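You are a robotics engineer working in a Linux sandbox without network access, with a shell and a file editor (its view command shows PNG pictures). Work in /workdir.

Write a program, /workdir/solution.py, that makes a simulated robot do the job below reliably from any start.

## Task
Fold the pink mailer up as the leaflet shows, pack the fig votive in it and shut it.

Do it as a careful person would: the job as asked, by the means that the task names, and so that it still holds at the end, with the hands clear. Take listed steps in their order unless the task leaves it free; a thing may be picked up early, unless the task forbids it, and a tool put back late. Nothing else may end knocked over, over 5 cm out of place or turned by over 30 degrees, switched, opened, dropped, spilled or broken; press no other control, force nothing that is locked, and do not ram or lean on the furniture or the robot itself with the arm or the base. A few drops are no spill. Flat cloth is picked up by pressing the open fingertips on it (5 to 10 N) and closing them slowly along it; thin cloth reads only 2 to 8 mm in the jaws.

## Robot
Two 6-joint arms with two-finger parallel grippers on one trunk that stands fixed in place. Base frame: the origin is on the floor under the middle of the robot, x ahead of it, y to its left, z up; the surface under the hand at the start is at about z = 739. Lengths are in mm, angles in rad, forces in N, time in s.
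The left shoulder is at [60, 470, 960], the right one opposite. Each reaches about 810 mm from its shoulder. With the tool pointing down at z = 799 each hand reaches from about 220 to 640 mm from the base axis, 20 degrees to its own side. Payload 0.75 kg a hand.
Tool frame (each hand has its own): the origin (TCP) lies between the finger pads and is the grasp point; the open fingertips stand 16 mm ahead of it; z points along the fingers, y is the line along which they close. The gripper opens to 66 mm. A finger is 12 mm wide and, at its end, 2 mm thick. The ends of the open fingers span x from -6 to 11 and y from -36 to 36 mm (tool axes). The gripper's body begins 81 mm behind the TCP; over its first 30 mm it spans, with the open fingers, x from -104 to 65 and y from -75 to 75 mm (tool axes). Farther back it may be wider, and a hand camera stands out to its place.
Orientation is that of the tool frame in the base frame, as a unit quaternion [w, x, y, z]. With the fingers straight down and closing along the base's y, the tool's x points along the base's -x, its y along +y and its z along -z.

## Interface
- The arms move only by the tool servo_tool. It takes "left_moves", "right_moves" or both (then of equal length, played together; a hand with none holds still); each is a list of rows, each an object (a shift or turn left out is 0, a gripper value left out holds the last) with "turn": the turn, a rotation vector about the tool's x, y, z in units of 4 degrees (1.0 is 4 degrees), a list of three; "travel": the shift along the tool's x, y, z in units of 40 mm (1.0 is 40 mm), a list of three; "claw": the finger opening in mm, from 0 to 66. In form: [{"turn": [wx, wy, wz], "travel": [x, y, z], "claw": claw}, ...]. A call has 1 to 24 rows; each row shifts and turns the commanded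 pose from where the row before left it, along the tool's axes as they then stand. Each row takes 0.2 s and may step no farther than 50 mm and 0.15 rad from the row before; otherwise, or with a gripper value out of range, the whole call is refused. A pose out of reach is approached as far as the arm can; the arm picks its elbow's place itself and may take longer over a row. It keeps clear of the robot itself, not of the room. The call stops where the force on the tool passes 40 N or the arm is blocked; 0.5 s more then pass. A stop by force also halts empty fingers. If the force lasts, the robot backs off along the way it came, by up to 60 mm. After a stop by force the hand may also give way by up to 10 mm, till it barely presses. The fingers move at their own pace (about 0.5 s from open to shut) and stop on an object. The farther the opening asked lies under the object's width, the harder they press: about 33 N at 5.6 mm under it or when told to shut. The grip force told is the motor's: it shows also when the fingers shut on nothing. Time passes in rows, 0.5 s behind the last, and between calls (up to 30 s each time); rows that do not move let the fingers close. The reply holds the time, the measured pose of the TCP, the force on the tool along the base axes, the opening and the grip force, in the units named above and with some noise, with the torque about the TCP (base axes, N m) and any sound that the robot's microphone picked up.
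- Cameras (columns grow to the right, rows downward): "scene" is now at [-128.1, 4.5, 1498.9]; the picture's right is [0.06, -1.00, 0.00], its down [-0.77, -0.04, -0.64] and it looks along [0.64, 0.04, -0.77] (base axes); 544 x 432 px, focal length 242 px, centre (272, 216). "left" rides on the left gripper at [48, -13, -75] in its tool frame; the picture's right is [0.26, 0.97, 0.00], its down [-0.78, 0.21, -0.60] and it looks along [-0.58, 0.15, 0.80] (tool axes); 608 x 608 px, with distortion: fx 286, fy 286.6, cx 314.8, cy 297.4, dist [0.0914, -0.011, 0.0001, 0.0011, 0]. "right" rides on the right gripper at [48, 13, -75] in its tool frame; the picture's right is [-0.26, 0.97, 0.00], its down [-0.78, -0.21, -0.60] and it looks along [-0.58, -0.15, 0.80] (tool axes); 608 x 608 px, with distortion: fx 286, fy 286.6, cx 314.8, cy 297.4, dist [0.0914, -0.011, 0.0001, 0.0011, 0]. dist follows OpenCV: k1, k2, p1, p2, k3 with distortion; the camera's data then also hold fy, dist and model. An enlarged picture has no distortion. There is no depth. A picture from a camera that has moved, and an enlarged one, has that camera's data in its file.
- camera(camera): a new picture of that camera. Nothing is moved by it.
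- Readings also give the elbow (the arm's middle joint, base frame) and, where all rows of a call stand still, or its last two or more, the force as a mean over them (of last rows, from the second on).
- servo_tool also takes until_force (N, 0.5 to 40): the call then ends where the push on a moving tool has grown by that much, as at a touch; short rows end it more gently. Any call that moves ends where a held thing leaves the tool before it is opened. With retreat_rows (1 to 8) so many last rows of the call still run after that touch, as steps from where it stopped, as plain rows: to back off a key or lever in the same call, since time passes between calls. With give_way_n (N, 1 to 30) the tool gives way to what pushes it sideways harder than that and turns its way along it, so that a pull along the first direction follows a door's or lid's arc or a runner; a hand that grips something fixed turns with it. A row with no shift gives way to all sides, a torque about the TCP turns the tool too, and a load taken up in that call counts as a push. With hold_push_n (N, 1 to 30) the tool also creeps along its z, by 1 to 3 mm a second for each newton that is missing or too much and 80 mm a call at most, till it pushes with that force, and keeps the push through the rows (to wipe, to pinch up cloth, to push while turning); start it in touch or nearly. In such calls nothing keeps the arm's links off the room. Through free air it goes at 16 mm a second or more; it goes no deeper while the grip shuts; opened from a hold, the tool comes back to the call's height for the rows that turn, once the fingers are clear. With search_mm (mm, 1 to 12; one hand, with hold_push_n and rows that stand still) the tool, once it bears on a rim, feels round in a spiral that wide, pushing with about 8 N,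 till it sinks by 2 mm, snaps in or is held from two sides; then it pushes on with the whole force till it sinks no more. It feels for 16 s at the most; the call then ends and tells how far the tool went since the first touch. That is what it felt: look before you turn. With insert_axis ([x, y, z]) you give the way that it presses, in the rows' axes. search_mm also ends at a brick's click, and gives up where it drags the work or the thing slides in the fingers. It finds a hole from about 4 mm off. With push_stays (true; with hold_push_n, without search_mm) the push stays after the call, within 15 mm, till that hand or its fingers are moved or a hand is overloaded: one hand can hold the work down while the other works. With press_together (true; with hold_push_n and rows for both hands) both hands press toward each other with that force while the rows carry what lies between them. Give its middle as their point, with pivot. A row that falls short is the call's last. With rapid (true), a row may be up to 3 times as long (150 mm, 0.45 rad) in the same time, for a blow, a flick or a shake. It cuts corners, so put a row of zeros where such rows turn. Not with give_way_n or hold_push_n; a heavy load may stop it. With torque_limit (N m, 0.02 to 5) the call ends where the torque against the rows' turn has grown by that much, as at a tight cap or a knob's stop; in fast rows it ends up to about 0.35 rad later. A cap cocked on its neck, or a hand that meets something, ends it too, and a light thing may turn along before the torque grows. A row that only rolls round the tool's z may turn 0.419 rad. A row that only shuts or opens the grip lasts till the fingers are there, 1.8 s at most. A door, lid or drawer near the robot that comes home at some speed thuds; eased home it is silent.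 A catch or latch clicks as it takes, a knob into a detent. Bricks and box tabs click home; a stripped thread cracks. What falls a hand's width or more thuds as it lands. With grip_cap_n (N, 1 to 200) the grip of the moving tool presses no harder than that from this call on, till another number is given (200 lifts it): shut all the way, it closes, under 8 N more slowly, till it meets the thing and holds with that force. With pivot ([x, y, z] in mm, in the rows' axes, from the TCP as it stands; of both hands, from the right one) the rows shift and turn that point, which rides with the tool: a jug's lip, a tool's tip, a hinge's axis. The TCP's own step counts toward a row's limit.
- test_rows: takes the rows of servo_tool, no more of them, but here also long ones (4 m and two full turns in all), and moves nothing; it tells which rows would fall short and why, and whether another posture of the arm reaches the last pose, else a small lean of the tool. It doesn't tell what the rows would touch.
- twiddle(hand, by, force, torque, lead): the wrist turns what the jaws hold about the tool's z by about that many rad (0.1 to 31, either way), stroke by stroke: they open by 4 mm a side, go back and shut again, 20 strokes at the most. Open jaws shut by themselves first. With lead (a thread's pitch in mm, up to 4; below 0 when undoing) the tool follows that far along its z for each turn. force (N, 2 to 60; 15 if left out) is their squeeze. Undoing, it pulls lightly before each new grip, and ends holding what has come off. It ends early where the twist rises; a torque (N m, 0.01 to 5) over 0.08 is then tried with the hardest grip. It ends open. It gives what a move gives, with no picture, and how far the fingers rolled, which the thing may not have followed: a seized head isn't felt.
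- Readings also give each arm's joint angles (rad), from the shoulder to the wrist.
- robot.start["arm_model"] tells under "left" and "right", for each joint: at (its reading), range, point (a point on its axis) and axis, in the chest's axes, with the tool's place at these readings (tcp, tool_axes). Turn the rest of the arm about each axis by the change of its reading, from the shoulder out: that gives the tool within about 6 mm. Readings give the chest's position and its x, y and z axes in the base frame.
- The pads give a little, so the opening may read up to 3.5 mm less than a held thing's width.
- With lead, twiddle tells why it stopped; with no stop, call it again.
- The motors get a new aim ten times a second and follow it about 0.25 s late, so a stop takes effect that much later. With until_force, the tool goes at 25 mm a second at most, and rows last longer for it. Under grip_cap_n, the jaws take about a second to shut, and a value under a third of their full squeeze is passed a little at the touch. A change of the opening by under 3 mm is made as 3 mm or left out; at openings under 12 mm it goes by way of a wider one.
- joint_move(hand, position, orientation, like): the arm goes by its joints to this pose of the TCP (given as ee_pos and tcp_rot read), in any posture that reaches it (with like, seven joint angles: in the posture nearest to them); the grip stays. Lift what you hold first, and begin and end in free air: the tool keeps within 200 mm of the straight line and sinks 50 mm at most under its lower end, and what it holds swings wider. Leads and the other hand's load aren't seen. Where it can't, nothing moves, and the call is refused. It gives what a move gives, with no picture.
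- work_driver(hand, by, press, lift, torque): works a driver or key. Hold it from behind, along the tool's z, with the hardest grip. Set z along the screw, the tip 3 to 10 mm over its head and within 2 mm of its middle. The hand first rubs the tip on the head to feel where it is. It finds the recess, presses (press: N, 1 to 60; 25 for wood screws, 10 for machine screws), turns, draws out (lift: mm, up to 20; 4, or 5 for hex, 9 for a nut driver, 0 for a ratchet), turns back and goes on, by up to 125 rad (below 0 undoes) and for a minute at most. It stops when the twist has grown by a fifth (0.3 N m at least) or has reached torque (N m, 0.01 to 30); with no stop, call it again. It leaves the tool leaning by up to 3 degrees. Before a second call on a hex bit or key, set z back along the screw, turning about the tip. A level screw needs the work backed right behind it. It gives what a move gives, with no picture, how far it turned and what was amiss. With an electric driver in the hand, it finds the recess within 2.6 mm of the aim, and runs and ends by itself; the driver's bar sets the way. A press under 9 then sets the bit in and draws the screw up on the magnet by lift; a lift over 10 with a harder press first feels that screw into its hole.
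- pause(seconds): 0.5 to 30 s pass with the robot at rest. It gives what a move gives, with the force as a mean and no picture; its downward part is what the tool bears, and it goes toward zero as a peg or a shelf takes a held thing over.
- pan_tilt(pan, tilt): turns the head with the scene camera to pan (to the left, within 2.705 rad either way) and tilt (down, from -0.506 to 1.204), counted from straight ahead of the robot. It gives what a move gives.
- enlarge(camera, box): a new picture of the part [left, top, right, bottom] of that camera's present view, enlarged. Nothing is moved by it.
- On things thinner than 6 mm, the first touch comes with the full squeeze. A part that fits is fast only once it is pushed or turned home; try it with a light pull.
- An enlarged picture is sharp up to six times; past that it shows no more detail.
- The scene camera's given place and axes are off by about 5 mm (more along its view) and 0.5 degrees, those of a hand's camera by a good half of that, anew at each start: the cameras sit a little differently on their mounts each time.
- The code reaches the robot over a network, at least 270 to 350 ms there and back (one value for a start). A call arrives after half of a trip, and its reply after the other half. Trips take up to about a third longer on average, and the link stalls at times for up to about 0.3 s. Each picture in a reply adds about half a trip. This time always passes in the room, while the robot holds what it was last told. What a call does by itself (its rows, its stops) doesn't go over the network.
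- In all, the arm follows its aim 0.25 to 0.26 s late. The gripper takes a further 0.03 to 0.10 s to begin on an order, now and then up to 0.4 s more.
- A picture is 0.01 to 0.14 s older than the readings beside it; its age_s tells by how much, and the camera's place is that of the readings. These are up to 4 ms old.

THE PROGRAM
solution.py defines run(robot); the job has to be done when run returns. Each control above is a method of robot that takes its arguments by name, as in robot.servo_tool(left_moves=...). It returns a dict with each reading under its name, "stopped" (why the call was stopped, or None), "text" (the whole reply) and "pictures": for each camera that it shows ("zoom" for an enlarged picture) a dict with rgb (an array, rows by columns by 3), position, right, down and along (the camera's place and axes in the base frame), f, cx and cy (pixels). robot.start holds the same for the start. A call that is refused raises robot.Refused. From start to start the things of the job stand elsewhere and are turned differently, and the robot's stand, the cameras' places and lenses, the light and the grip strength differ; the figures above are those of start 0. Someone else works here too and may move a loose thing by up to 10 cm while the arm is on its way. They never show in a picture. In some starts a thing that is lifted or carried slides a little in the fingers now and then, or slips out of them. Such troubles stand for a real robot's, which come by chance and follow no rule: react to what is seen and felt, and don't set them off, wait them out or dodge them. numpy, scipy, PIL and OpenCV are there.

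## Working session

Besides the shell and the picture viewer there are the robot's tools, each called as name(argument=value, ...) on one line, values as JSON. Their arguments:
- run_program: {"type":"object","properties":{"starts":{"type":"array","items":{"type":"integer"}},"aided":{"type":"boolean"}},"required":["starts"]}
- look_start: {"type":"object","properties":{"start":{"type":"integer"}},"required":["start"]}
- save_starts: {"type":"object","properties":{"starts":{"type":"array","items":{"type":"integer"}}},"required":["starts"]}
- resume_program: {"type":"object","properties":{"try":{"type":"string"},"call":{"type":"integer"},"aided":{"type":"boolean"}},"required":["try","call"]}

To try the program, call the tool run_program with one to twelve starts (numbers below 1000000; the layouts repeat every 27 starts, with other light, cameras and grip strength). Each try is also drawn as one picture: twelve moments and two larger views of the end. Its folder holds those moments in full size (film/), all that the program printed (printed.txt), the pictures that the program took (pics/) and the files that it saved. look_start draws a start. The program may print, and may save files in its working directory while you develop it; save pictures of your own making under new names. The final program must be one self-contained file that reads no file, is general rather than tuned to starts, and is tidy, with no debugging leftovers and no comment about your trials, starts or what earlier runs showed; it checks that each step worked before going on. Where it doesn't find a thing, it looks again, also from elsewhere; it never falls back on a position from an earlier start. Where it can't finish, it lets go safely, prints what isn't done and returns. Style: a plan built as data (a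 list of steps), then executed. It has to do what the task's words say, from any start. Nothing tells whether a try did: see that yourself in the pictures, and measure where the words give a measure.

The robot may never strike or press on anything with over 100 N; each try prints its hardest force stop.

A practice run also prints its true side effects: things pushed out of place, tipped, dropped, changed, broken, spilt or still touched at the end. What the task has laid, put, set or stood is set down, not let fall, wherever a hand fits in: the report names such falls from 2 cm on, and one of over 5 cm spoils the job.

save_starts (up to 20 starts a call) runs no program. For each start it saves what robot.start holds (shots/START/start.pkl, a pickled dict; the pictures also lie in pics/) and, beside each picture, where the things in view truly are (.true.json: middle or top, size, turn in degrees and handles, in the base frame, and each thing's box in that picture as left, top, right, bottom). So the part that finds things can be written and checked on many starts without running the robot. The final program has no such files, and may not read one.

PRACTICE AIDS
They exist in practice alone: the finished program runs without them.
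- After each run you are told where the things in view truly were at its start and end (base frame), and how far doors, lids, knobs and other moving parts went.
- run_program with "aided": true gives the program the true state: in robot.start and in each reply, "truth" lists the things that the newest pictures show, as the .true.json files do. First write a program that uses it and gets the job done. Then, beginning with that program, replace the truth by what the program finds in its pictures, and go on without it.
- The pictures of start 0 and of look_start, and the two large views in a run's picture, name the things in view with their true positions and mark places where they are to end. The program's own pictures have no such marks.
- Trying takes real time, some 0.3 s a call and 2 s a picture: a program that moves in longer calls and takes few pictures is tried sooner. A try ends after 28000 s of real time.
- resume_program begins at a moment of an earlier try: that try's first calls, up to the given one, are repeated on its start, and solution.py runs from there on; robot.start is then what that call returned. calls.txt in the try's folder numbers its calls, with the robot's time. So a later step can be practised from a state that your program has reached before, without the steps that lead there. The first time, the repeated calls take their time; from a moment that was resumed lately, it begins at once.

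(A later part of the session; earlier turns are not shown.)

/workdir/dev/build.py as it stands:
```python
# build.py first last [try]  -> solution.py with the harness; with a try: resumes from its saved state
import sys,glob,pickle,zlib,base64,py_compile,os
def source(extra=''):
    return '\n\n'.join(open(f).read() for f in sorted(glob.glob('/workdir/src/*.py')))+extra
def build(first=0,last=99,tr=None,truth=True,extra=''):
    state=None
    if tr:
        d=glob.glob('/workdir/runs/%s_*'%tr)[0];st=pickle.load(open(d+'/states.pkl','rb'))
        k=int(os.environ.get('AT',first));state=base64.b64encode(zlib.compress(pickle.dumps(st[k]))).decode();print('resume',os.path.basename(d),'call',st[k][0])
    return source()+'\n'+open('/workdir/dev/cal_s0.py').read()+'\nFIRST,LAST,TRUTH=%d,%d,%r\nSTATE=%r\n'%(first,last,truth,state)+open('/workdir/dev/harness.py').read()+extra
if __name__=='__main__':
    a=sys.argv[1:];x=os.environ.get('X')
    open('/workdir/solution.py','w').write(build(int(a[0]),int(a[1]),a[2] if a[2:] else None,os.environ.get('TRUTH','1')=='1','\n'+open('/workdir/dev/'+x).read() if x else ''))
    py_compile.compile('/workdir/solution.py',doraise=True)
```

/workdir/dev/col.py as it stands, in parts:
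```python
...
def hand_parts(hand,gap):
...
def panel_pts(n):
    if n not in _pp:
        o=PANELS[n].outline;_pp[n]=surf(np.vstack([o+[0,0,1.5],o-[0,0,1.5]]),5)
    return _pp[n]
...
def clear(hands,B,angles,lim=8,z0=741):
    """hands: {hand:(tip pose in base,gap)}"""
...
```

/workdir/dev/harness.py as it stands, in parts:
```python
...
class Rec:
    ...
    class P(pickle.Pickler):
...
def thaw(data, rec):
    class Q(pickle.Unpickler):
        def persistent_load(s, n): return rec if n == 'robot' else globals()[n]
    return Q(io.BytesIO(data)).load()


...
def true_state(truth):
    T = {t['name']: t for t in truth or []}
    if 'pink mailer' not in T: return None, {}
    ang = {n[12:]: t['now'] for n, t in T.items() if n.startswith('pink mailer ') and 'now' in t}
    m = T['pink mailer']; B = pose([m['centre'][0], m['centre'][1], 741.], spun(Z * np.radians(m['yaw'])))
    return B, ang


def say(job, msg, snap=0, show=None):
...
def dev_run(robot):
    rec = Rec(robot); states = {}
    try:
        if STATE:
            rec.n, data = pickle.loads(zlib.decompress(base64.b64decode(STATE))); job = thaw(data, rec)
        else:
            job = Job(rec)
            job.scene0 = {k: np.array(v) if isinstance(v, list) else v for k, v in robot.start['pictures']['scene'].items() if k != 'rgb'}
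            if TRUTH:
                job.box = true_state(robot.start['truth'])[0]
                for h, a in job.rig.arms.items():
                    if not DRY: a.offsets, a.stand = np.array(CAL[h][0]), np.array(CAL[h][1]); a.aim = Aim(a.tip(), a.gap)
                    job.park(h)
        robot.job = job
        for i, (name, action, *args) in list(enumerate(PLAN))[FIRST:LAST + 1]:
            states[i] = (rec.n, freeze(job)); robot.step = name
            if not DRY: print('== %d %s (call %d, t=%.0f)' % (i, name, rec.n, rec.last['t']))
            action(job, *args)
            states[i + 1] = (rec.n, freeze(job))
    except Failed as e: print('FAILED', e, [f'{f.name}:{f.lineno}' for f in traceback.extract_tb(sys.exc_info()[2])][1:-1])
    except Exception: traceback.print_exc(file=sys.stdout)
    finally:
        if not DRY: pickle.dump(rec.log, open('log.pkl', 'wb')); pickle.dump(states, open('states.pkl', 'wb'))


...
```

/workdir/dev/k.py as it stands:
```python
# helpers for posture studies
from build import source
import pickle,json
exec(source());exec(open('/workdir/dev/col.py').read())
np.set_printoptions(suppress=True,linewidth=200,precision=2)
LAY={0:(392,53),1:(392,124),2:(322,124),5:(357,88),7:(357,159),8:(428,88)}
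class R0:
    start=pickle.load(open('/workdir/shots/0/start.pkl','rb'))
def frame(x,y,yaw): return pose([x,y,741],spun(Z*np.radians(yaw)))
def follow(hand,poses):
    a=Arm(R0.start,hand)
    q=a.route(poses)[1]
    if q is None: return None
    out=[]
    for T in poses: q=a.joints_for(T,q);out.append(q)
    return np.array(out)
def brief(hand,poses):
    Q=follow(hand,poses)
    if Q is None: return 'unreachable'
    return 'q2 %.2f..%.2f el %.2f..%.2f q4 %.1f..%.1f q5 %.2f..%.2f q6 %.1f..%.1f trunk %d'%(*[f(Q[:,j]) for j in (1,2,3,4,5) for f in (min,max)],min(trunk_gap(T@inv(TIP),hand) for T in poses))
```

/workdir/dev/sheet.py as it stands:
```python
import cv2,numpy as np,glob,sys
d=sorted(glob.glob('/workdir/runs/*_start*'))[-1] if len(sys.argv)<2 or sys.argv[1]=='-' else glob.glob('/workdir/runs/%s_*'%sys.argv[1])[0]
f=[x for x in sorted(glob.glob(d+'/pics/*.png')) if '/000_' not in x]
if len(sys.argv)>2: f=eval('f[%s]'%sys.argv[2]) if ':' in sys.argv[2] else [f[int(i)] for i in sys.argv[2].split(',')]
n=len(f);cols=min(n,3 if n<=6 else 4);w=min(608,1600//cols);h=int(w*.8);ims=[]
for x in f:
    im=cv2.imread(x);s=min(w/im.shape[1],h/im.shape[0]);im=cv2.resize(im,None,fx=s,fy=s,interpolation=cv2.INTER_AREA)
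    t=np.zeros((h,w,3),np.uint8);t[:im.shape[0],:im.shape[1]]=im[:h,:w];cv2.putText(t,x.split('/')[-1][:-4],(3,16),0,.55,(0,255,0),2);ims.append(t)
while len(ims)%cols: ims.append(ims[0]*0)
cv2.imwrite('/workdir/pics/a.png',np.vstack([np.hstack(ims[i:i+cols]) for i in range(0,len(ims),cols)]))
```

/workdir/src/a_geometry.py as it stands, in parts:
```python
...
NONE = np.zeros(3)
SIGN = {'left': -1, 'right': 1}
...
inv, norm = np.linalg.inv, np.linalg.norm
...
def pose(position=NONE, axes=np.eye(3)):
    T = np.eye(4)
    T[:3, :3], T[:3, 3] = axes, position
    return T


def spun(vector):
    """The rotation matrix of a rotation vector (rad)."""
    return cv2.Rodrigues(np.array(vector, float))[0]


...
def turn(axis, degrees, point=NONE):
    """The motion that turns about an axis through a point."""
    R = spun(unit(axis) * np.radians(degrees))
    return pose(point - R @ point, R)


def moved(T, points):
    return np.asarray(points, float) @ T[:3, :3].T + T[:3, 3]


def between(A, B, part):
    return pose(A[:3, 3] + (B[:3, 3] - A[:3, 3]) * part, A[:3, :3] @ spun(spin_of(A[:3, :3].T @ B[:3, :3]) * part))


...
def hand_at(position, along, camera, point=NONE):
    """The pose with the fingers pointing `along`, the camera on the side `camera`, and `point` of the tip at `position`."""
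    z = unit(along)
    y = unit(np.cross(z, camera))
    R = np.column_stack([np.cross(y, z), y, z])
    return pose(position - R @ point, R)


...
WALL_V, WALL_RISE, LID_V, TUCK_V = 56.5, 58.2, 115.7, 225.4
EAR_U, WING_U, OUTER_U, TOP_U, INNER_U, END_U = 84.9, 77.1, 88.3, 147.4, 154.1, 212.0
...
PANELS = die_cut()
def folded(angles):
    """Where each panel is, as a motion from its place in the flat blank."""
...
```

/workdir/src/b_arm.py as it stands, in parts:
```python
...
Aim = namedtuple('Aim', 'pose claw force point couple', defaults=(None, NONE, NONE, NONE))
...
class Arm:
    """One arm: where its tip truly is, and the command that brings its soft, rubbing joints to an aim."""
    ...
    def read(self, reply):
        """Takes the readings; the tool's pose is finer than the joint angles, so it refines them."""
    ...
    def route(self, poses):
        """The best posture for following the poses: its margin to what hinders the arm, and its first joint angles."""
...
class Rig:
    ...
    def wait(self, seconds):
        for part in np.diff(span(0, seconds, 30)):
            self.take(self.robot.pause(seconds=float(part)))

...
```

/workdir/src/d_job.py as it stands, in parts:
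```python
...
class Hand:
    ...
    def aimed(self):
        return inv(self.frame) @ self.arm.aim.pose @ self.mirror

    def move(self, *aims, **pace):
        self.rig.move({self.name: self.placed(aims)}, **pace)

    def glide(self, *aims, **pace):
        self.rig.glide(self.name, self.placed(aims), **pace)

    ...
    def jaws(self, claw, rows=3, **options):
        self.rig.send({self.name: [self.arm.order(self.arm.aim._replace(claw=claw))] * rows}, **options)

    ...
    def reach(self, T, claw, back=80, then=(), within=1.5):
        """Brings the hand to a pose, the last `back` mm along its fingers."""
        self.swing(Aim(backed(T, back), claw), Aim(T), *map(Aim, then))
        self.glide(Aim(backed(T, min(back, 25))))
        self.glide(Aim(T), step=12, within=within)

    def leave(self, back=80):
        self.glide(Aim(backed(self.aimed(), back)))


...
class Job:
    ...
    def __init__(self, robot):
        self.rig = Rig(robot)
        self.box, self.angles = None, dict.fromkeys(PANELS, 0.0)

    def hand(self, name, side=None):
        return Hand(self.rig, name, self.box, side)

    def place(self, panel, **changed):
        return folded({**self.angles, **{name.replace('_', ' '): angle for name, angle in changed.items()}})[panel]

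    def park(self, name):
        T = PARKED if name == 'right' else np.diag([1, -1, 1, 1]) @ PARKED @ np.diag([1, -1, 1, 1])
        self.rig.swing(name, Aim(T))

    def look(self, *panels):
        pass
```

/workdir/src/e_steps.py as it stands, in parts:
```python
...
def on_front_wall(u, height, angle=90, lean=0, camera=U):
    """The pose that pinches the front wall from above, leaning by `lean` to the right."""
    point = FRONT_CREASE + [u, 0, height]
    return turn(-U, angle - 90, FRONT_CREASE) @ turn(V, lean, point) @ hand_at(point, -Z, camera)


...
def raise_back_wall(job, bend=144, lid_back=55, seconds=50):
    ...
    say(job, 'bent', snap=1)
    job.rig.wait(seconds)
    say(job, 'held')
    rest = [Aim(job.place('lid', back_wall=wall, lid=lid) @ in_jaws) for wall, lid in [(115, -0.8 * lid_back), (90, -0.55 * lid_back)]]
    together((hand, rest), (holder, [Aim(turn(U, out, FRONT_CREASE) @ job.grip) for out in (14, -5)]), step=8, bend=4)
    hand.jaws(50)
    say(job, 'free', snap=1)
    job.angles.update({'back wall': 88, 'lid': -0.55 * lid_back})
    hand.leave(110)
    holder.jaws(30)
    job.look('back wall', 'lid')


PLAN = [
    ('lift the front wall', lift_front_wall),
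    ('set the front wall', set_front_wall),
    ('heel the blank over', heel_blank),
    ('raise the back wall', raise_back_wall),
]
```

View /workdir/pics/a.png

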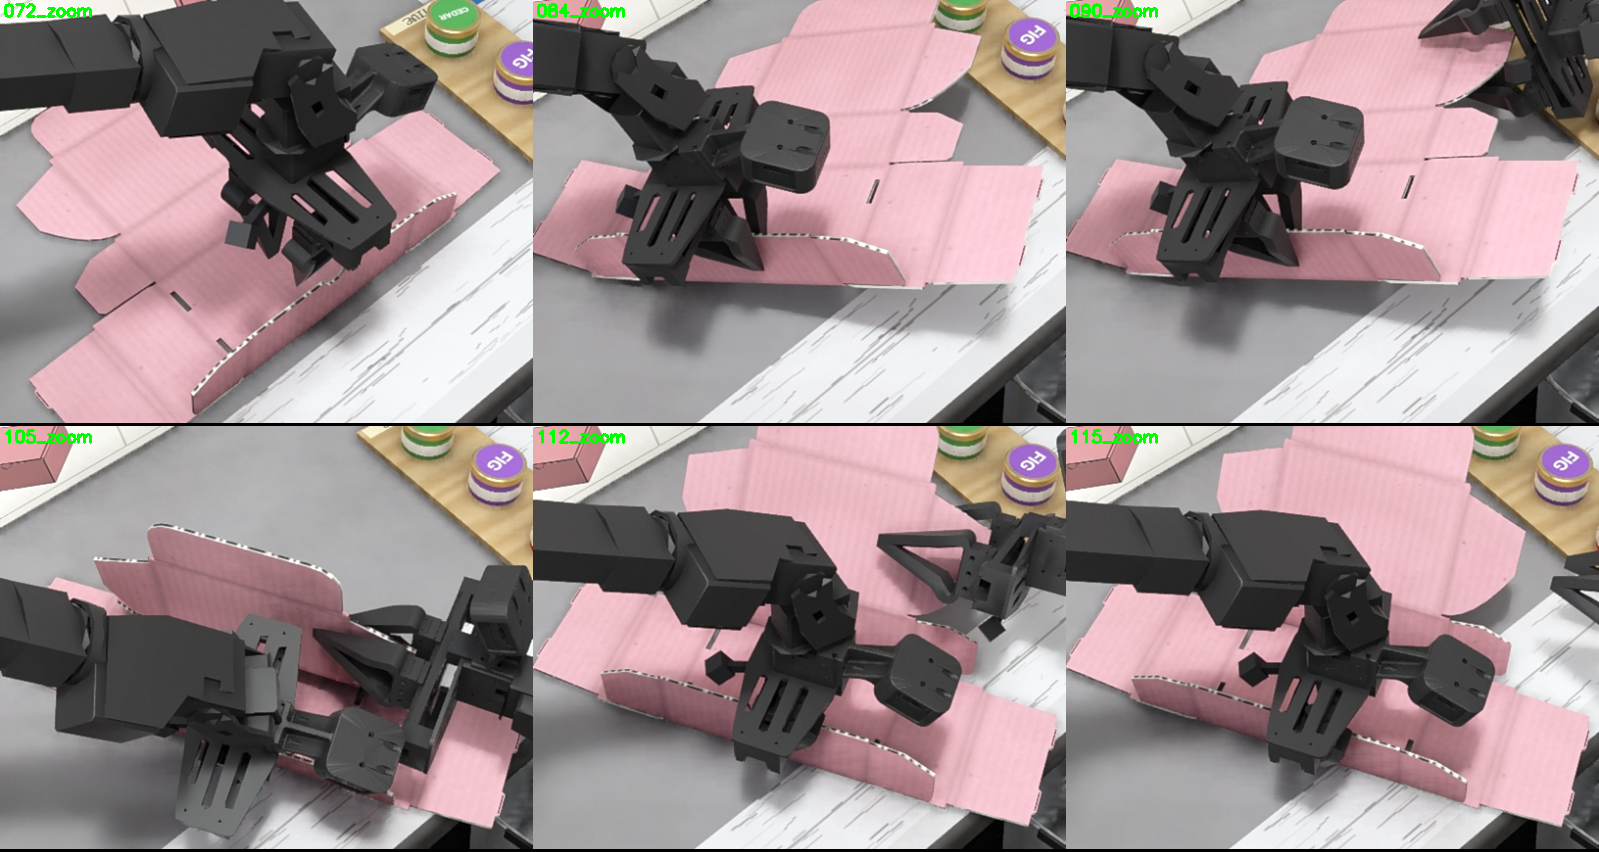

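```bash
cd /workdir/dev; cat > an13.py <<'E'
exec(open('k.py').read())
def touch(T,n,ang,dirn,gap=0):
    p=moved(folded(ang)[n],panel_pts(n));H=hand_parts('right',gap)
    for d in np.arange(45,-30,-.5):
        for k in('fing-1','fing+1'):
            Vx=moved(pose(d*dirn)@T,H[k]);E=ConvexHull(Vx).equations;s=(p@E[:,:3].T+E[:,3]).max(1)
            if s.min()<0: return d,p[s.argmin()]
B=frame(365,53,-97)
import sys
lean,y0,y1,z=map(float,sys.argv[1:5])
for ear,sg in(('right front ear',-1),('right back ear',1)):
    print(ear);Ts=[]
    for phi,r in[(-20,40),(0,40),(30,38),(60,36),(90,35),(120,35),(140,35),(158,35)]:
        A={'front wall':88,'back wall':84,'lid':-27}
        a={**A,ear:phi};P=folded(a)[ear];R=P[:3,:3]
        p=moved(P,[EAR_U+r,sg*(WALL_V+z),1.5]);n=-R[:,2]
        yaw=np.interp(phi,[0,140],[y0,y1])
        T=turn(Z,-sg*yaw,p)@turn(V,lean,p)@hand_at(p,-Z,-U);d,c=touch(T,ear,a,n);T=pose(d*n)@T;Ts.append(T)
        hold=np.diag([-1,1,1,1])@on_front_wall(45,22,88,15,-U)@np.diag([1,-1,1,1])
        c=moved(inv(P),c)
        print(phi,d,T[:3,3].round(),'at r%.0f h%.0f'%(c[0]-EAR_U,abs(c[1])-WALL_V),[(k,round(v)) for k,v in clear({'right':(B@T,0),'left':(B@hold,2)},B,a,lim=14) if 'fing' not in k or ('front wall' not in k)])
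    for y in(48,110):
        B2=frame(365,y,-97);print(' R',brief('right',[B2@T for T in Ts]));print(' L',brief('left',[B2@np.diag([-1,1,1,1])@T@np.diag([1,-1,1,1]) for T in Ts]))
E
python3 an13.py 45 -10 25 25
```

```text
right front ear
-20 14.0 [118. -84.  26.] at r52 h42 [('r trunk', 13)]
0 9.0 [125. -66.  26.] at r50 h43 []
30 5.0 [120. -43.  27.] at r43 h37 []
60 4.0 [106. -28.  28.] at r37 h28 []
90 4.0 [ 89. -22.  28.] at r33 h28 []
120 4.0 [ 71. -25.  28.] at r35 h28 [('r rail/right lid wing', 6)]
140 4.5 [ 61. -31.  27.] at r35 h28 [('r rail/right lid wing', 1)]
158 4.5 [ 54. -40.  27.] at r35 h28 [('r rail/right lid wing', 6)]
 R q2 0.50..0.73 el 1.68..2.26 q4 1.2..2.7 q5 0.42..0.74 q6 0.2..1.1 trunk 13
 L q2 0.45..0.70 el 1.76..2.41 q4 1.0..1.9 q5 0.66..0.99 q6 0.4..0.9 trunk 51
 R q2 0.58..0.85 el 1.44..2.05 q4 1.1..2.7 q5 0.29..0.73 q6 0.3..1.3 trunk 13
 L q2 0.42..0.64 el 1.89..2.51 q4 1.0..1.7 q5 0.73..1.02 q6 0.3..0.7 trunk 51
right back ear
-20 15.5 [117.  87.  23.] at r52 h42 [('r cam/right lid wing', 0)]
0 10.5 [125.  70.  25.] at r50 h43 [('r cam/right lid wing', 4)]
30 6.0 [121.  45.  28.] at r48 h41 []
60 4.5 [107.  30.  29.] at r38 h30 []
90 3.5 [88. 24. 30.] at r38 h30 []
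120 4.0 [71. 27. 30.] at r34 h30 []
140 4.0 [61. 34. 29.] at r34 h30 []
158 3.5 [54. 43. 28.] at r34 h29 [('r rail/right lid wing', 9)]
 R q2 0.61..0.76 el 1.64..1.94 q4 -1.9..-0.4 q5 -0.72..-0.15 q6 -2.8..-2.0 trunk 122
 L q2 0.58..0.83 el 1.49..2.03 q4 1.0..1.9 q5 0.44..1.03 q6 0.8..1.0 trunk 149
 R q2 0.70..0.84 el 1.46..1.75 q4 -2.0..-0.5 q5 -0.69..-0.02 q6 -2.7..-1.4 trunk 122
 L q2 0.53..0.79 el 1.58..2.15 q4 0.9..1.8 q5 0.53..1.08 q6 0.6..0.9 trunk 149
```

```bash
cd /workdir/dev; cat > an14.py <<'E'
exec(open('k.py').read())
import itertools
M=np.diag([-1,1,1,1]);Y=np.diag([1,-1,1,1])
H=hand_parts('right',0);EQ={k:ConvexHull(v).equations for k,v in H.items()}
def cl(T,pts,keys):
    q=moved(inv(T),pts);return min((q@EQ[k][:,:3].T+EQ[k][:,3]).max(1).min() for k in keys)
obst=np.vstack([moved(folded({'front wall':88,'back wall':b,'lid':l})[n],panel_pts(n))[::2] for b,l in((90,-22),(76,-32)) for n in('lid','right lid wing','tuck flap','right inner wall','front wall')])
arms={h:Arm(R0.start,h) for h in SIGN}
def O(p,lean,nod,roll): return turn(U,nod,p)@turn(V,lean,p)@turn(Z,roll,p)@hand_at(p,-Z,-U)
for name,pts in(('start',[(117,87,25),(125,70,25),(121,45,28)]),('end',[(88,24,30),(71,27,30),(54,43,28)])):
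    res=[]
    for lean,nod,roll in itertools.product((10,20,30,40),(-10,0,10,20),(-90,-60,-30,0,30,60,90)):
        Ts=[O(np.array(p,float),lean,nod,roll) for p in pts]
        c=min(cl(T,obst,('rail','body','cam','dummy')) for T in Ts)
        if c<10: continue
        m=[min(arms[h].route([frame(365,y,-97)@(T if h=='right' else M@T@Y) for T in Ts])[0] for y in(48,110)) for h in SIGN]
        res.append((round(min(c/60,*m),2),lean,nod,roll,round(c),np.round(m,2)))
    print(name)
    for r in sorted(res,key=lambda r:-r[0])[:14]: print(r)
E
python3 an14.py
```

```text
start
(np.float64(0.19), 40, 0, -60, 11, array([0.5 , 0.38]))
(np.float64(0.18), 40, 10, -60, 11, array([0.5, 0.2]))
(np.float64(0.07), 40, 20, -90, 15, array([0.48, 0.07]))
(np.float64(0.07), 40, 20, -60, 14, array([0.49, 0.07]))
(np.float64(0.07), 40, 20, 90, 12, array([0.48, 0.07]))
(np.float64(0.02), 40, 20, 30, 15, array([0.49, 0.02]))
(np.float64(-0.12), 30, 20, -90, 11, array([ 0.28, -0.12]))
end
```

```bash
cd /workdir/dev; cat > an14.py <<'E'
exec(open('k.py').read())
import itertools
M=np.diag([-1,1,1,1]);Y=np.diag([1,-1,1,1])
G=50
H=hand_parts('right',G);EQ={k:ConvexHull(v).equations for k,v in H.items()}
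def cl(T,pts,keys):
    q=moved(inv(T),pts);return min(((q@EQ[k][:,:3].T+EQ[k][:,3]).max(1).min(),k) for k in keys)
obst=np.vstack([moved(folded({'front wall':88,'back wall':b,'lid':l})[n],panel_pts(n))[::2] for b,l in((88,-25),(76,-30)) for n in('lid','right lid wing','tuck flap','right inner wall','front wall')])
arms={h:Arm(R0.start,h) for h in SIGN}
def O(p,lean,nod,roll): return turn(U,nod,p)@turn(V,lean,p)@turn(Z,roll,p)@hand_at(p,-Z,-U,[0,G/2,0])
print(O(NONE,0,0,0)[:3,3])
for name,pts in(('start',[(117,87,25),(125,70,25),(121,45,28)]),('end',[(88,24,30),(71,27,30),(54,43,28)])):
    res=[]
    for lean,nod,roll in itertools.product((0,10,20,30,40),(-10,0,10,20),(-30,-15,0,15,30)):
        Ts=[O(np.array(p,float),lean,nod,roll) for p in pts]
        c,k=min(cl(T,obst,('rail','body','cam','dummy')) for T in Ts)
        if c<3: continue
        m=[min(arms[h].route([frame(365,y,-97)@(T if h=='right' else M@T@Y) for T in Ts])[0] for y in(48,110)) for h in SIGN]
        res.append((float(round(min(c/60,*m),2)),lean,nod,roll,round(c),k,np.round(m,2)))
    print(name)
    for r in sorted(res,key=lambda r:-r[0])[:10]: print(r)
E
python3 an14.py
```

```text
[  0. -25.   0.]
start
(0.22, 40, 0, 30, 13, 'cam', array([0.51, 0.36]))
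(0.19, 40, 10, 30, 19, 'rail', array([0.5 , 0.19]))
(0.18, 40, 10, 15, 15, 'cam', array([0.5 , 0.18]))
(0.17, 30, 10, 15, 14, 'cam', array([0.43, 0.17]))
(0.15, 30, 0, 30, 9, 'rail', array([0.51, 0.39]))
(0.11, 30, 10, 0, 7, 'cam', array([0.43, 0.17]))
(0.11, 30, 10, 30, 7, 'rail', array([0.44, 0.17]))
(0.1, 40, 10, 0, 6, 'cam', array([0.5 , 0.18]))
(0.08, 20, 10, 0, 5, 'cam', array([0.38, 0.33]))
(0.08, 40, 0, 15, 5, 'cam', array([0.51, 0.36]))
end
(0.28, 0, 20, 30, 17, 'cam', array([0.35, 0.41]))
(0.2, 0, 20, 15, 17, 'cam', array([0.36, 0.2 ]))
(0.17, 10, 10, 0, 10, 'rail', array([0.39, 0.18]))
(0.15, 0, 10, 15, 9, 'rail', array([0.51, 0.22]))
(0.14, 10, 20, 15, 19, 'rail', array([0.14, 0.17]))
(0.14, 10, 20, 30, 18, 'rail', array([0.14, 0.45]))
(0.13, 0, 10, 30, 8, 'rail', array([0.51, 0.29]))
(0.13, 10, 10, 30, 8, 'rail', array([0.4, 0.5]))
(0.11, 0, 10, 0, 12, 'rail', array([0.5 , 0.11]))
(0.11, 10, 10, 15, 7, 'rail', array([0.39, 0.46]))
```

```bash
cd /workdir/dev; cat > an13.py <<'E'
exec(open('k.py').read())
def touch(T,n,ang,dirn,gap=0):
    p=moved(folded(ang)[n],panel_pts(n));H=hand_parts('right',gap)
    for d in np.arange(40,-30,-.5):
        for k in('fing-1','fing+1')[gap>0:]:
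            Vx=moved(pose(d*dirn)@T,H[k]);E=ConvexHull(Vx).equations;s=(p@E[:,:3].T+E[:,3]).max(1)
            if s.min()<0: return d,p[s.argmin()]
B=frame(365,53,-97)
def O(p,lean,nod,roll,G): return turn(U,nod,p)@turn(V,lean,p)@turn(Z,roll,p)@hand_at(p,-Z,-U,[0,G/2,0])
for ear,sg in(('right front ear',-1),('right back ear',1)):
    print(ear);Ts=[]
    for phi,r in[(-25,40),(0,40),(30,38),(60,36),(90,35),(120,35),(140,35),(158,35)]:
        A={'front wall':88,'back wall':84,'lid':-27}
        a={**A,ear:phi};P=folded(a)[ear];R=P[:3,:3];z=27
        p=moved(P,[EAR_U+r,sg*(WALL_V+z),1.5]);n=-R[:,2]
        t=np.interp(phi,[30,120],[0,1])
        o=(30-27*t,20*t,30,50) if sg>0 else (25-10*t,-10*t,0,0)
        T=O(p,*o);d,c=touch(T,ear,a,n,o[3]);T=pose(d*n)@T;Ts.append(T)
        hold=np.diag([-1,1,1,1])@on_front_wall(45,22,88,25,-U)@np.diag([1,-1,1,1])
        c=moved(inv(P),c)
        print(phi,(p+d*n).round(),np.round(o),'at r%.0f h%.0f'%(c[0]-EAR_U,abs(c[1])-WALL_V),[(k,round(v)) for k,v in clear({'right':(B@T,o[3]),'left':(B@hold,2)},B,a,lim=12) if 'fing' not in k or ('front wall' not in k)],round(norm(moved(T,-216*Z)-moved(hold,-216*Z))))
    for y in(48,110):
        B2=frame(365,y,-97);print(' R',brief('right',[B2@T for T in Ts]));print(' L',brief('left',[B2@np.diag([-1,1,1,1])@T@np.diag([1,-1,1,1]) for T in Ts]))
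for y in(48,110):
  for lean in(10,25):
    B2=frame(365,y,-97);T=on_front_wall(45,22,88,lean,-U);print(y,lean,' R',brief('right',[B2@T]));print(' L',brief('left',[B2@np.diag([-1,1,1,1])@T@np.diag([1,-1,1,1])]))
E
python3 an13.py
```

```text
right front ear
-25 [114. -91.  27.] [25. -0.  0.  0.] at r52 h42 [] 342
0 [125. -68.  28.] [25. -0.  0.  0.] at r42 h48 [] 353
30 [122. -46.  29.] [25. -0.  0.  0.] at r41 h44 [] 350
60 [109. -30.  29.] [22. -3.  0.  0.] at r44 h46 [] 329
90 [ 90. -22.  30.] [18. -7.  0.  0.] at r34 h32 [] 302
120 [ 73. -24.  30.] [ 15. -10.   0.   0.] at r33 h52 [] 276
140 [ 63. -30.  29.] [ 15. -10.   0.   0.] at r35 h48 [] 265
158 [ 55. -38.  29.] [ 15. -10.   0.   0.] at r35 h51 [] 255
 R q2 0.47..0.74 el 1.41..2.01 q4 0.4..0.6 q5 0.30..0.86 q6 2.1..2.4 trunk 16
 L q2 0.36..0.60 el 1.69..2.24 q4 0.4..0.9 q5 0.46..0.88 q6 1.3..2.0 trunk 50
 R q2 0.59..0.92 el 1.07..1.78 q4 0.3..0.4 q5 0.39..1.01 q6 2.3..2.6 trunk 16
 L q2 0.29..0.51 el 1.87..2.38 q4 0.4..1.0 q5 0.48..0.84 q6 1.1..1.8 trunk 50
right back ear
-25 [118.  83.  26.] [30.  0. 30. 50.] at r42 h48 [('r rail/right lid wing', 8)] 394
0 [125.  65.  28.] [30.  0. 30. 50.] at r42 h45 [('r rail/right lid wing', 9)] 395
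30 [120.  45.  30.] [30.  0. 30. 50.] at r40 h40 [] 386
60 [108.  31.  31.] [21.  7. 30. 50.] at r37 h50 [] 337
90 [94. 25. 32.] [12. 13. 30. 50.] at r40 h49 [] 288
120 [73. 26. 32.] [ 3. 20. 30. 50.] at r44 h43 [] 234
140 [61. 34. 31.] [ 3. 20. 30. 50.] at r42 h33 [('Lcam/Rcam', 12)] 221
158 [54. 44. 30.] [ 3. 20. 30. 50.] at r34 h29 [('Lcam/Rcam', 10)] 214
 R q2 0.57..0.79 el 1.35..1.86 q4 -0.4..0.9 q5 0.41..0.85 q6 1.1..2.5 trunk 102
 L q2 0.48..0.66 el 1.71..1.96 q4 -0.4..0.8 q5 0.40..0.75 q6 0.7..2.2 trunk 127
 R q2 0.68..0.99 el 0.96..1.66 q4 -0.4..0.7 q5 0.46..1.06 q6 1.4..2.5 trunk 102
 L q2 0.40..0.61 el 1.82..2.12 q4 -0.5..0.8 q5 0.33..0.77 q6 0.6..2.1 trunk 127
48 10  R q2 0.74..0.74 el 1.41..1.41 q4 0.0..0.0 q5 0.81..0.81 q6 2.8..2.8 trunk 57
 L q2 0.53..0.53 el 1.83..1.83 q4 0.2..0.2 q5 0.64..0.64 q6 2.2..2.2 trunk 71
48 25  R q2 0.65..0.65 el 1.68..1.68 q4 0.3..0.3 q5 0.42..0.42 q6 2.4..2.4 trunk 56
 L q2 0.49..0.49 el 1.99..1.99 q4 0.8..0.8 q5 0.46..0.46 q6 1.6..1.6 trunk 72
110 10  R q2 0.93..0.93 el 1.04..1.04 q4 0.0..0.0 q5 1.00..1.00 q6 2.8..2.8 trunk 57
 L q2 0.42..0.42 el 2.04..2.04 q4 0.2..0.2 q5 0.55..0.55 q6 2.1..2.1 trunk 71
110 25  R q2 0.79..0.79 el 1.39..1.39 q4 0.2..0.2 q5 0.55..0.55 q6 2.6..2.6 trunk 56
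 L q2 0.41..0.41 el 2.16..2.16 q4 0.9..0.9 q5 0.45..0.45 q6 1.3..1.3 trunk 72
```

```bash
cd /workdir; python3 - <<'E'
s=open('src/e_steps.py').read()
i=s.index('PLAN = [')
s=s[:i].rstrip()+'\n'
s=s.replace("""    hand.leave(110)
    holder.jaws(30)
    job.look('back wall', 'lid')
""","""    hand.leave(110)
    holder.jaws(30)
    job.look('back wall', 'lid')


def square_up(job):
    \"\"\"The left hand sets the blank where both hands reach all of it.\"\"\"
    holder = job.hand('left', 'right')
    grip = holder.aimed()
    shift = inv(job.box) @ job.work_place()
    holder.jaws(0)
    holder.glide(*[Aim(pose(4 * Z) @ between(np.eye(4), shift, part) @ grip) for part in (0, 0.5, 1)], Aim(shift @ grip),
                 step=8, bend=3)
    holder.jaws(30)
    holder.leave()
    job.box = job.box @ shift
    job.look()
""")
open('src/e_steps.py','w').write(s)
s=open('src/d_job.py').read()
s=s.replace("""        self.box, self.angles = None, dict.fromkeys(PANELS, 0.0)
""","""        self.box, self.angles = None, dict.fromkeys(PANELS, 0.0)
        self.first_place = None

    def work_place(self):
        \"\"\"Where the blank is folded: as near the robot's middle as the table's edge and the things beside it allow.\"\"\"
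        for y in range(48, 200, 2):
            u, v, _ = moved(inv(self.first_place), [365, y, 0])
            if u < 38 and v > -72:
                break
        return pose([365, y, self.box[2, 3]], spun(Z * np.radians(-97)))
""")
open('src/d_job.py','w').write(s)
s=open('dev/harness.py').read()
s=s.replace("job.box = true_state(robot.start['truth'])[0]\n","job.first_place = job.box = true_state(robot.start['truth'])[0]\n")
s=s.replace("job = thaw(data, rec)\n","job = thaw(data, rec)\n            if getattr(job, 'first_place', None) is None: job.first_place = pose([392, 53, 741.], spun(Z * np.radians(-45)))\n")
open('dev/harness.py','w').write(s)
E
cat > src/f_sides.py <<'E'
# ---------------------------------------------------------------- ears and side walls

# A fingertip's way from behind an ear until the ear is over-bent: its place, the hand's lean, nod and roll.
EAR_WAYS = {
    'front': (0, [(114, -91, 27, 25, 0, 0), (125, -68, 28, 25, 0, 0), (122, -46, 29, 25, 0, 0), (109, -30, 29, 22, -3, 0),
                  (90, -22, 30, 18, -7, 0), (73, -24, 30, 15, -10, 0), (63, -30, 29, 15, -10, 0), (55, -38, 29, 15, -10, 0)]),
    'back': (50, [(119, 86, 26, 30, 0, 30), (125, 65, 28, 30, 0, 30), (120, 45, 30, 30, 0, 30), (108, 31, 31, 21, 7, 30),
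                  (94, 25, 32, 12, 13, 30), (73, 26, 32, 3, 20, 30), (61, 35, 31, 3, 20, 30), (53, 47, 30, 3, 20, 30)]),
}


def fingertip(u, v, z, lean, nod=0, roll=0, gap=0):
    """The pose with one fingertip at a point; the hand leans to the right, nods toward the front, and is rolled."""
    point = np.array([u, v, z], float)
    return turn(U, nod, point) @ turn(V, lean, point) @ turn(Z, roll, point) @ hand_at(point, -Z, -U, [0, gap / 2, 0])


def hold(job, name, lean=25):
    """A hand pinches the front wall on its own side and bears down on it."""
    holder = job.hand(name)
    job.grip = on_front_wall(45, 30, 88, lean, -U)
    holder.reach(on_front_wall(45, 30, job.angles['front wall'], lean, -U), 24, back=70)
    holder.jaws(0)
    holder.move(Aim(job.grip, 0, -6 * Z))
    job.angles['front wall'] = 88
    say(job, 'holds')


def let_go(job, name):
    holder = job.hand(name)
    holder.move(Aim(holder.aimed(), 24), rest=2)
    holder.leave(70)
    job.park(name)
    job.look()


def fold_ear(job, side, wall, seconds=3):
    """A fingertip pushes the ear round until it lies nearly flat on its wall; it springs back to a right angle."""
    hand = job.hand(side)
    gap, way = EAR_WAYS[wall]
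    poses = [fingertip(*place, gap) for place in way]
    hand.reach(poses[0], gap, back=70, then=poses)
    say(job, 'there')
    for T in poses[1:]:
        hand.move(Aim(T), step=8, bend=4)
        say(job, '  push')
    job.rig.wait(seconds)
    say(job, 'held', snap=1)
    hand.move(*map(Aim, poses[-2:2:-1]), step=6, bend=4)
    hand.leave(70)
    job.angles[f'{side} {wall} ear'] = 85
    job.look(f'{side} {wall} ear')
E
cat > src/p_plan.py <<'E'
PLAN = [
    ('lift the front wall', lift_front_wall),
    ('set the front wall', set_front_wall),
    ('heel the blank over', heel_blank),
    ('raise the back wall', raise_back_wall),
    ('square the blank up', square_up),
    ('hold with the left hand', hold, 'left'),
    ('fold the right back ear', fold_ear, 'right', 'back'),
    ('fold the right front ear', fold_ear, 'right', 'front'),
    ('let go with the left hand', let_go, 'left'),
    ('hold with the right hand', hold, 'right'),
    ('fold the left back ear', fold_ear, 'left', 'back'),
    ('fold the left front ear', fold_ear, 'left', 'front'),
]
E
cd dev; python3 dry2.py 4 11 0 7
```

```text
start 0 [392.  53.] 144 calls 290 s
    fold the right back ear: r fing-1/votives 1; Lcam/Rcam 14
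    fold the left back ear: Lcam/Rcam 11
start 7 [357. 159.] 144 calls 291 s
    fold the right back ear: Lcam/Rcam 14
    fold the left back ear: Lcam/Rcam 14
```

```bash
cd /workdir; python3 - <<'E'
s=open('src/e_steps.py').read()
s=s.replace("""    holder = job.hand('left', 'right')
    grip = holder.aimed()
""","""    job.park('right')
    holder = job.hand('left', 'right')
    grip = holder.aimed()
""")
open('src/e_steps.py','w').write(s)
E
cd dev; python3 dry2.py 4 11 0 2 8; python3 build.py 4 11 039
```

```text
start 0 [392.  53.] 145 calls 293 s
    fold the right back ear: Lcam/Rcam 14
    fold the left back ear: Lcam/Rcam 14
start 2 [322. 124.] 145 calls 293 s
    fold the right back ear: Lcam/Rcam 14
    fold the left back ear: l dummy/leaflet -13; Lcam/Rcam 11
start 8 [428.  88.] 145 calls 293 s
    fold the right back ear: Lcam/Rcam 14
    fold the left back ear: Lcam/Rcam 11
resume 039_start0 call 88
```

resume_program(try="039_start0", call=88, aided=true)

```text
start 0: the program ran to its end; ended at 430 s after 92 calls; force stops 0; side effects: vt mailer front is still touched; picture: runs/040_start0/film.png
truly, at the start (base frame, mm): pink mailer middle [392.0, 53.0, 742.0], turned -45.0 degrees; fig votive middle [608.0, -151.0, 768.0], turned 139.0 degrees; pink mailer inside top [395.0, 56.0, 744.0], turned -45.0 degrees; pink mailer left back ear middle [375.0, 191.0, 743.0], turned to -0.0 degrees (shut 90.0, open 0.0); pink mailer left lid wing middle [444.0, 244.0, 743.0], turned to 0.0 degrees (shut 90.0, open 0.0); pink mailer left outer wall middle [309.0, 137.0, 742.0], turned to -0.0 degrees (shut 90.0, open 0.0); pink mailer left wall top middle [286.0, 160.0, 742.0], turned to -0.0 degrees (shut 90.0, open 0.0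); pink mailer back wall middle [453.0, 114.0, 743.0], turned to 0.2 degrees (shut 90.0, open 0.0); pink mailer left inner wall middle [263.0, 183.0, 742.0], turned to -0.0 degrees (shut 90.0, open 0.0); grey silicone mat middle [482.0, 125.0, 741.0], turned -135.0 degrees; pink mailer lid middle [513.0, 174.0, 743.0], turned to 0.1 degrees (shut 90.0, open 0.0); pink mailer right front ear middle [410.0, -84.0, 742.0], turned to 0.0 degrees (shut 90.0, open 0.0); pink mailer front wall middle [332.0, -7.0, 742.0], turned to 0.0 degrees (shut 90.0, open 0.0); pink mailer left front ear middle [255.0, 71.0, 742.0], turned to 0.0 degrees (shut 90.0, open 0.0); pink mailer tuck flap middle [570.0, 231.0, 744.0], turned to -0.0 degrees (shut 90.0, open 0.0); pink mailer right outer wall middle [476.0, -30.0, 742.0], turned to -0.0 degrees (shut 90.0, open 0.0)
truly, at the end (base frame, mm): pink mailer middle [368.0, 51.0, 742.0], turned -94.0 degrees; fig votive middle [607.0, -151.0, 768.0], turned 139.0 degrees; pink mailer inside top [372.0, 51.0, 744.0], turned -94.0 degrees; pink mailer right front ear middle [330.0, -32.0, 771.0], turned to 90.1 degrees (shut 90.0, open 0.0); pink mailer front wall middle [311.0, 54.0, 771.0], turned to 87.9 degrees (shut 90.0, open 0.0); pink mailer right outer wall middle [361.0, -67.0, 742.0], turned to 0.2 degrees (shut 90.0, open 0.0); pink mailer left front ear middle [341.0, 137.0, 771.0], turned to 91.2 degrees (shut 90.0, open 0.0); pink mailer right back ear middle [406.0, -41.0, 777.0], turned to 79.5 degrees (shut 90.0, open 0.0); pink mailer left wall top middle [377.0, 202.0, 743.0], turned to 1.2 degrees (shut 90.0, open 0.0); pink mailer left outer wall middle [375.0, 169.0, 743.0], turned to 0.4 degrees (shut 90.0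, open 0.0); pink mailer left inner wall middle [379.0, 234.0, 744.0], turned to 1.3 degrees (shut 90.0, open 0.0); pink mailer left back ear middle [416.0, 132.0, 778.0], turned to 92.2 degrees (shut 90.0, open 0.0); pink mailer right wall top middle [359.0, -100.0, 743.0], turned to -0.0 degrees (shut 90.0, open 0.0); pink mailer back wall middle [435.0, 47.0, 770.0], turned to 69.2 degrees (shut 90.0, open 0.0); pink mailer right inner wall middle [357.0, -132.0, 743.0], turned to -0.0 degrees (shut 90.0, open 0.0); pink mailer left lid wing middle [492.0, 142.0, 835.0], turned to -1.5 degrees (shut 90.0, open 0.0)
truly, parts that move: pink mailer left back ear turns from 90 (shut) to 0 (open) degrees: -0 at the start, -11.1 to 158.9 on the way, 92.2 at the end; pink mailer left lid wing turns from 90 (shut) to 0 (open) degrees: 0 at the start, -1.7 to 1.4 on the way, -1.5 at the end; pink mailer left outer wall turns from 90 (shut) to 0 (open) degrees: -0 at the start, -0 to 2.6 on the way, 0.4 at the end; pink mailer left wall top turns from 90 (shut) to 0 (open) degrees: -0 at the start, -0 to 11.1 on the way, 1.2 at the end; pink mailer back wall turns from 90 (shut) to 0 (open) degrees: 0.2 at the start, -1.8 to 146.5 on the way, 69.2 at the end; pink mailer left inner wall turns from 90 (shut) to 0 (open) degrees: -0 at the start, -0 to 9.9 on the way, 1.3 at the end; pink mailer lid turns from 90 (shut) to 0 (open) degrees: 0.1 at the start, -47.3 to 13 on the way, -26.3 at the end; pink mailer right front ear turns from 90 (shut) to 0 (open) degrees: 0 at the start, -6.6 to 155.3 on the way, 90.1 at the end
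o with the left hand (call 138, t=359)
look box 0,0,0 0/0 f=85 b=76 lid=-26 Llidw=1 Rfe=90 Rbe=80 
== 9 hold with the right hand (call 142, t=366)
holds box 1,-2,0 1/0 f=87 |r 45,-59,32 e0,-1,1 r0,0,0 F4,-2,8 g2 
== 10 fold the left back ear (call 148, t=375)
there box 1,-1,0 1/0 b=75 Llidw=-2 |l -131,64,19 e-1,0,-1 r0,0,0 F-3,-6,4 g50 |r 45,-59,32 e0,-1,1 r-1,0,0 F5,-3,9 g2 
  push box 1,-1,0 1/0 b=81 Lbe=-2 |l -135,45,23 e1,1,2 r0,0,0 F2,7,-5 g50 |r 45,-59,32 e0,-1,1 r-1,0,0 F5,-2,10 g2 
  push box 1,-1,1 1/1 f=89 b=90 Lbe=15 |l -132,27,25 e-2,4,2 r0,0,0 F2,8,-4 g50 |r 45,-58,32 e0,-1,0 r0,0,0 F5,-2,10 g2 
  push box 0,-1,1 1/0 Lbe=51 |l -121,13,25 e-1,3,1 r0,0,0 F2,8,-5 g50 |r 45,-58,32 e0,-1,0 r0,0,0 F5,-2,10 g2 
  push box 0,-1,0 1/0 b=92 Lbe=83 |l -110,6,22 e-4,2,-2 r0,0,1 F-6,-2,4 g50 |r 45,-58,32 e0,-1,0 r0,0,0 F5,-2,11 g2 
  push box 0,-1,0 1/0 b=89 Lfe=-2 Lbe=126 |l -88,7,23 e-3,1,-1 r0,0,0 F-7,-2,4 g50 |r 45,-58,32 e0,-1,0 r-1,0,0 F6,-2,10 g2 
  push box 0,-1,0 1/0 b=84 Lbe=144 |l -74,15,22 e-1,0,-1 r0,0,0 F-6,-4,3 g50 |r 45,-58,32 e0,-1,0 r-1,0,0 F4,-1,10 g2 
  push box 0,-1,0 1/0 b=70 Lbe=159 |l -66,27,21 e-1,0,-1 r0,0,0 F-7,-6,2 g50 |r 45,-58,32 e0,-1,0 r-1,0,0 F3,-3,10 g2 
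held box 0,-1,0 1/0 |l -66,28,21 e-1,1,-1 r0,0,0 F-5,-4,2 g50 |r 45,-58,32 e0,0,0 r-1,0,0 F3,-1,11 g2 
look box 0,-1,0 1/0 f=88 b=69 Lfe=-1 Lbe=92 Llidw=-2 Lt=1 Li=1 Rfe=90 Rbe=80 
== 11 fold the left front ear (call 164, t=402)
there box 0,0,0 0/0 |l -114,-91,26 e0,0,-1 r0,0,0 F-4,-4,3 g0 |r 44,-58,32 e0,0,0 r-1,0,0 F0,-1,10 g2 
  push box 0,0,0 0/0 Lfe=1 |l -125,-68,27 e0,0,-1 r0,0,0 F-2,-5,3 g0 |r 44,-58,32 e0,0,0 r-1,0,0 F1,-1,10 g2 
  push box 0,0,0 -1/0 Lfe=28 |l -122,-49,27 e0,-3,-2 r0,0,0 F-3,-6,4 g0 |r 44,-58,32 e0,0,0 r-1,0,0 F-1,0,10 g2 
  push box 0,0,0 -1/0 Lfe=59 |l -109,-31,28 e0,-1,-1 r0,0,0 F-4,-7,2 g0 |r 44,-58,32 e0,0,0 r-1,0,0 F0,-1,10 g2 
  push box 0,0,0 -1/0 Lfe=89 |l -92,-22,29 e-2,0,-1 r0,0,0 F-6,-6,2 g0 |r 44,-58,32 e0,0,0 r-1,0,0 F1,0,11 g2 
  push box 0,0,0 -1/0 Lfe=119 |l -75,-24,29 e-2,0,-1 r0,0,0 F-6,-7,3 g0 |r 44,-58,32 e0,0,0 r-1,0,0 F1,-1,11 g2 
  push box 0,0,0 -1/0 Lfe=137 |l -65,-28,29 e-2,2,0 r0,0,0 F-6,-4,1 g0 |r 44,-58,32 e0,0,0 r-1,0,0 F0,0,10 g2 
  push box 0,0,0 -1/0 Lfe=157 |l -57,-37,28 e-2,1,-1 r0,0,0 F4,6,-4 g0 |r 43,-58,32 e0,0,0 r-1,0,0 F1,-1,10 g2 
held box 0,0,0 -1/0 |l -57,-38,29 e-2,0,0 r0,0,0 F4,4,-3 g0 |r 43,-58,32 e0,0,0 r-1,0,0 F1,0,10 g2 
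look box 0,0,0 -1/0 f=88 b=69 Lfe=91 Lbe=92 Llidw=-2 Lt=1 Li=1 Rfe=90 Rbe=80
```

```bash
cd /workdir; head -32 runs/040_start0/printed.txt | cut -c1-110; python3 dev/sheet.py 040 -6:
```

```text
== 4 square the blank up (call 88, t=276)
look box 0,-1,0 1/0 f=84 b=80 lid=-27 Lbe=-11 Llidw=1 Rfe=-1 Rbe=-11 
== 5 hold with the left hand (call 94, t=287)
holds box 0,0,0 0/0 f=88 Lt=1 Li=1 |l -46,-58,30 e-1,0,-1 r0,0,0 F-5,-4,9 g2 
== 6 fold the right back ear (call 103, t=302)
there box -1,1,0 0/0 |l -46,-57,30 e-1,0,-1 r0,0,0 F-3,-4,10 g2 |r 130,65,21 e0,0,1 r0,0,0 F3,-1,-5 g50 
  push box -1,1,0 1/0 b=83 Rbe=3 |l -46,-57,30 e-1,0,-1 r0,0,0 F-3,-3,10 g2 |r 136,44,23 e0,1,1 r0,0,0 F-6,7,-
  push box -1,1,1 0/0 b=88 Rbe=26 |l -45,-57,30 e0,1,-1 r0,0,1 F-4,-2,11 g2 |r 132,25,24 e1,2,1 r0,0,-1 F-5,6,
  push box -1,1,0 0/0 b=90 Rbe=57 |l -45,-57,30 e0,1,-1 r0,0,1 F-3,-2,10 g2 |r 121,10,24 e1,0,0 r0,0,0 F3,-1,-
  push box 0,1,0 0/0 Rbe=83 |l -45,-57,30 e0,1,-1 r0,0,1 F-2,-2,10 g2 |r 109,5,24 e3,0,-1 r0,0,0 F9,-3,3 g50 
  push box 0,1,0 0/0 Rfe=-7 Rbe=122 |l -45,-57,30 e0,1,-1 r0,0,1 F-4,-3,11 g2 |r 88,10,26 e3,4,2 r0,0,0 F12,-1
  push box 0,1,0 0/0 b=87 Rfe=-2 Rbe=140 |l -45,-57,30 e0,1,-1 r0,0,1 F-3,-2,12 g2 |r 75,15,24 e1,0,1 r0,0,0 F
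  push box -5,5,0 3/0 f=90 b=78 Rbe=139 |l -47,-54,30 e-2,3,-1 r-1,0,2 F-4,1,10 g2 |r 70,25,23 e5,-2,1 r0,-2,2
held box -6,5,0 3/0 b=77 |l -48,-54,30 e-3,4,-2 r-1,0,2 F-7,-2,14 g2 |r 70,26,23 e4,-1,1 r0,-2,2 F21,-8,9 g51 
look box -5,6,0 3/0 f=88 b=76 Lbe=-11 Lt=1 Li=1 Rfe=-1 Rbe=80 
== 7 fold the right front ear (call 121, t=331)
there box 0,0,0 -1/0 |l -45,-58,30 e-2,3,-1 r-1,0,1 F-3,0,11 g2 |r 113,-91,27 e-1,0,0 r0,0,0 F6,-3,3 g0 
  push box 0,0,0 -1/0 Rfe=2 |l -45,-58,30 e-2,3,-1 r-1,0,1 F-3,0,11 g2 |r 125,-70,27 e0,-2,-1 r0,0,0 F5,-5,3 g
  push box 0,0,0 -1/0 Rfe=29 |l -45,-58,30 e-2,3,-1 r-1,0,1 F-3,1,10 g2 |r 122,-49,28 e0,-3,-1 r0,0,1 F6,-7,3 
  push box 1,0,0 -1/0 Rfe=58 |l -45,-58,30 e-2,3,-1 r-1,0,1 F-3,-1,11 g2 |r 110,-32,29 e1,-2,0 r0,0,0 F8,-6,3 
  push box 1,0,0 -1/0 Rfe=90 |l -45,-58,30 e-2,3,-1 r-1,0,1 F-3,-1,10 g2 |r 91,-22,31 e1,0,1 r0,0,0 F9,-5,2 g0
  push box 1,0,0 -1/0 Rfe=116 |l -45,-58,30 e-1,3,-1 r-1,0,1 F-3,0,11 g2 |r 75,-25,30 e2,-1,0 r0,0,0 F10,-6,2 
  push box 1,0,0 -1/0 Rfe=135 |l -45,-58,30 e-1,3,-1 r-1,0,1 F-4,0,11 g2 |r 65,-30,30 e2,0,1 r0,0,0 F10,-6,2 g
  push box 1,0,0 -1/0 Rfe=155 |l -45,-58,30 e-1,3,-1 r-1,0,1 F-3,0,11 g2 |r 57,-38,30 e2,0,1 r0,0,0 F11,-6,3 g
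held box 1,-1,0 -1/0 |l -45,-58,30 e-1,3,-1 r-1,0,1 F-3,0,11 g2 |r 56,-38,30 e1,0,1 r0,0,0 F8,-4,3 g0 
look box 1,-1,0 -1/0 f=88 b=76 Lbe=-11 Lt=1 Li=1 Rfe=90 Rbe=80 
== 8 let go with the left hand (call 138, t=359)
look box 0,0,0 0/0 f=85 b=76 lid=-26 Llidw=1 Rfe=90 Rbe=80 
== 9 hold with the right hand (call 142, t=366)
holds box 1,-2,0 1/0 f=87 |r 45,-59,32 e0,-1,1 r0,0,0 F4,-2,8 g2 
== 10 fold the left back ear (call 148, t=375)
there box 1,-1,0 1/0 b=75 Llidw=-2 |l -131,64,19 e-1,0,-1 r0,0,0 F-3,-6,4 g50 |r 45,-59,32 e0,-1,1 r-1,0,0 F5,
```

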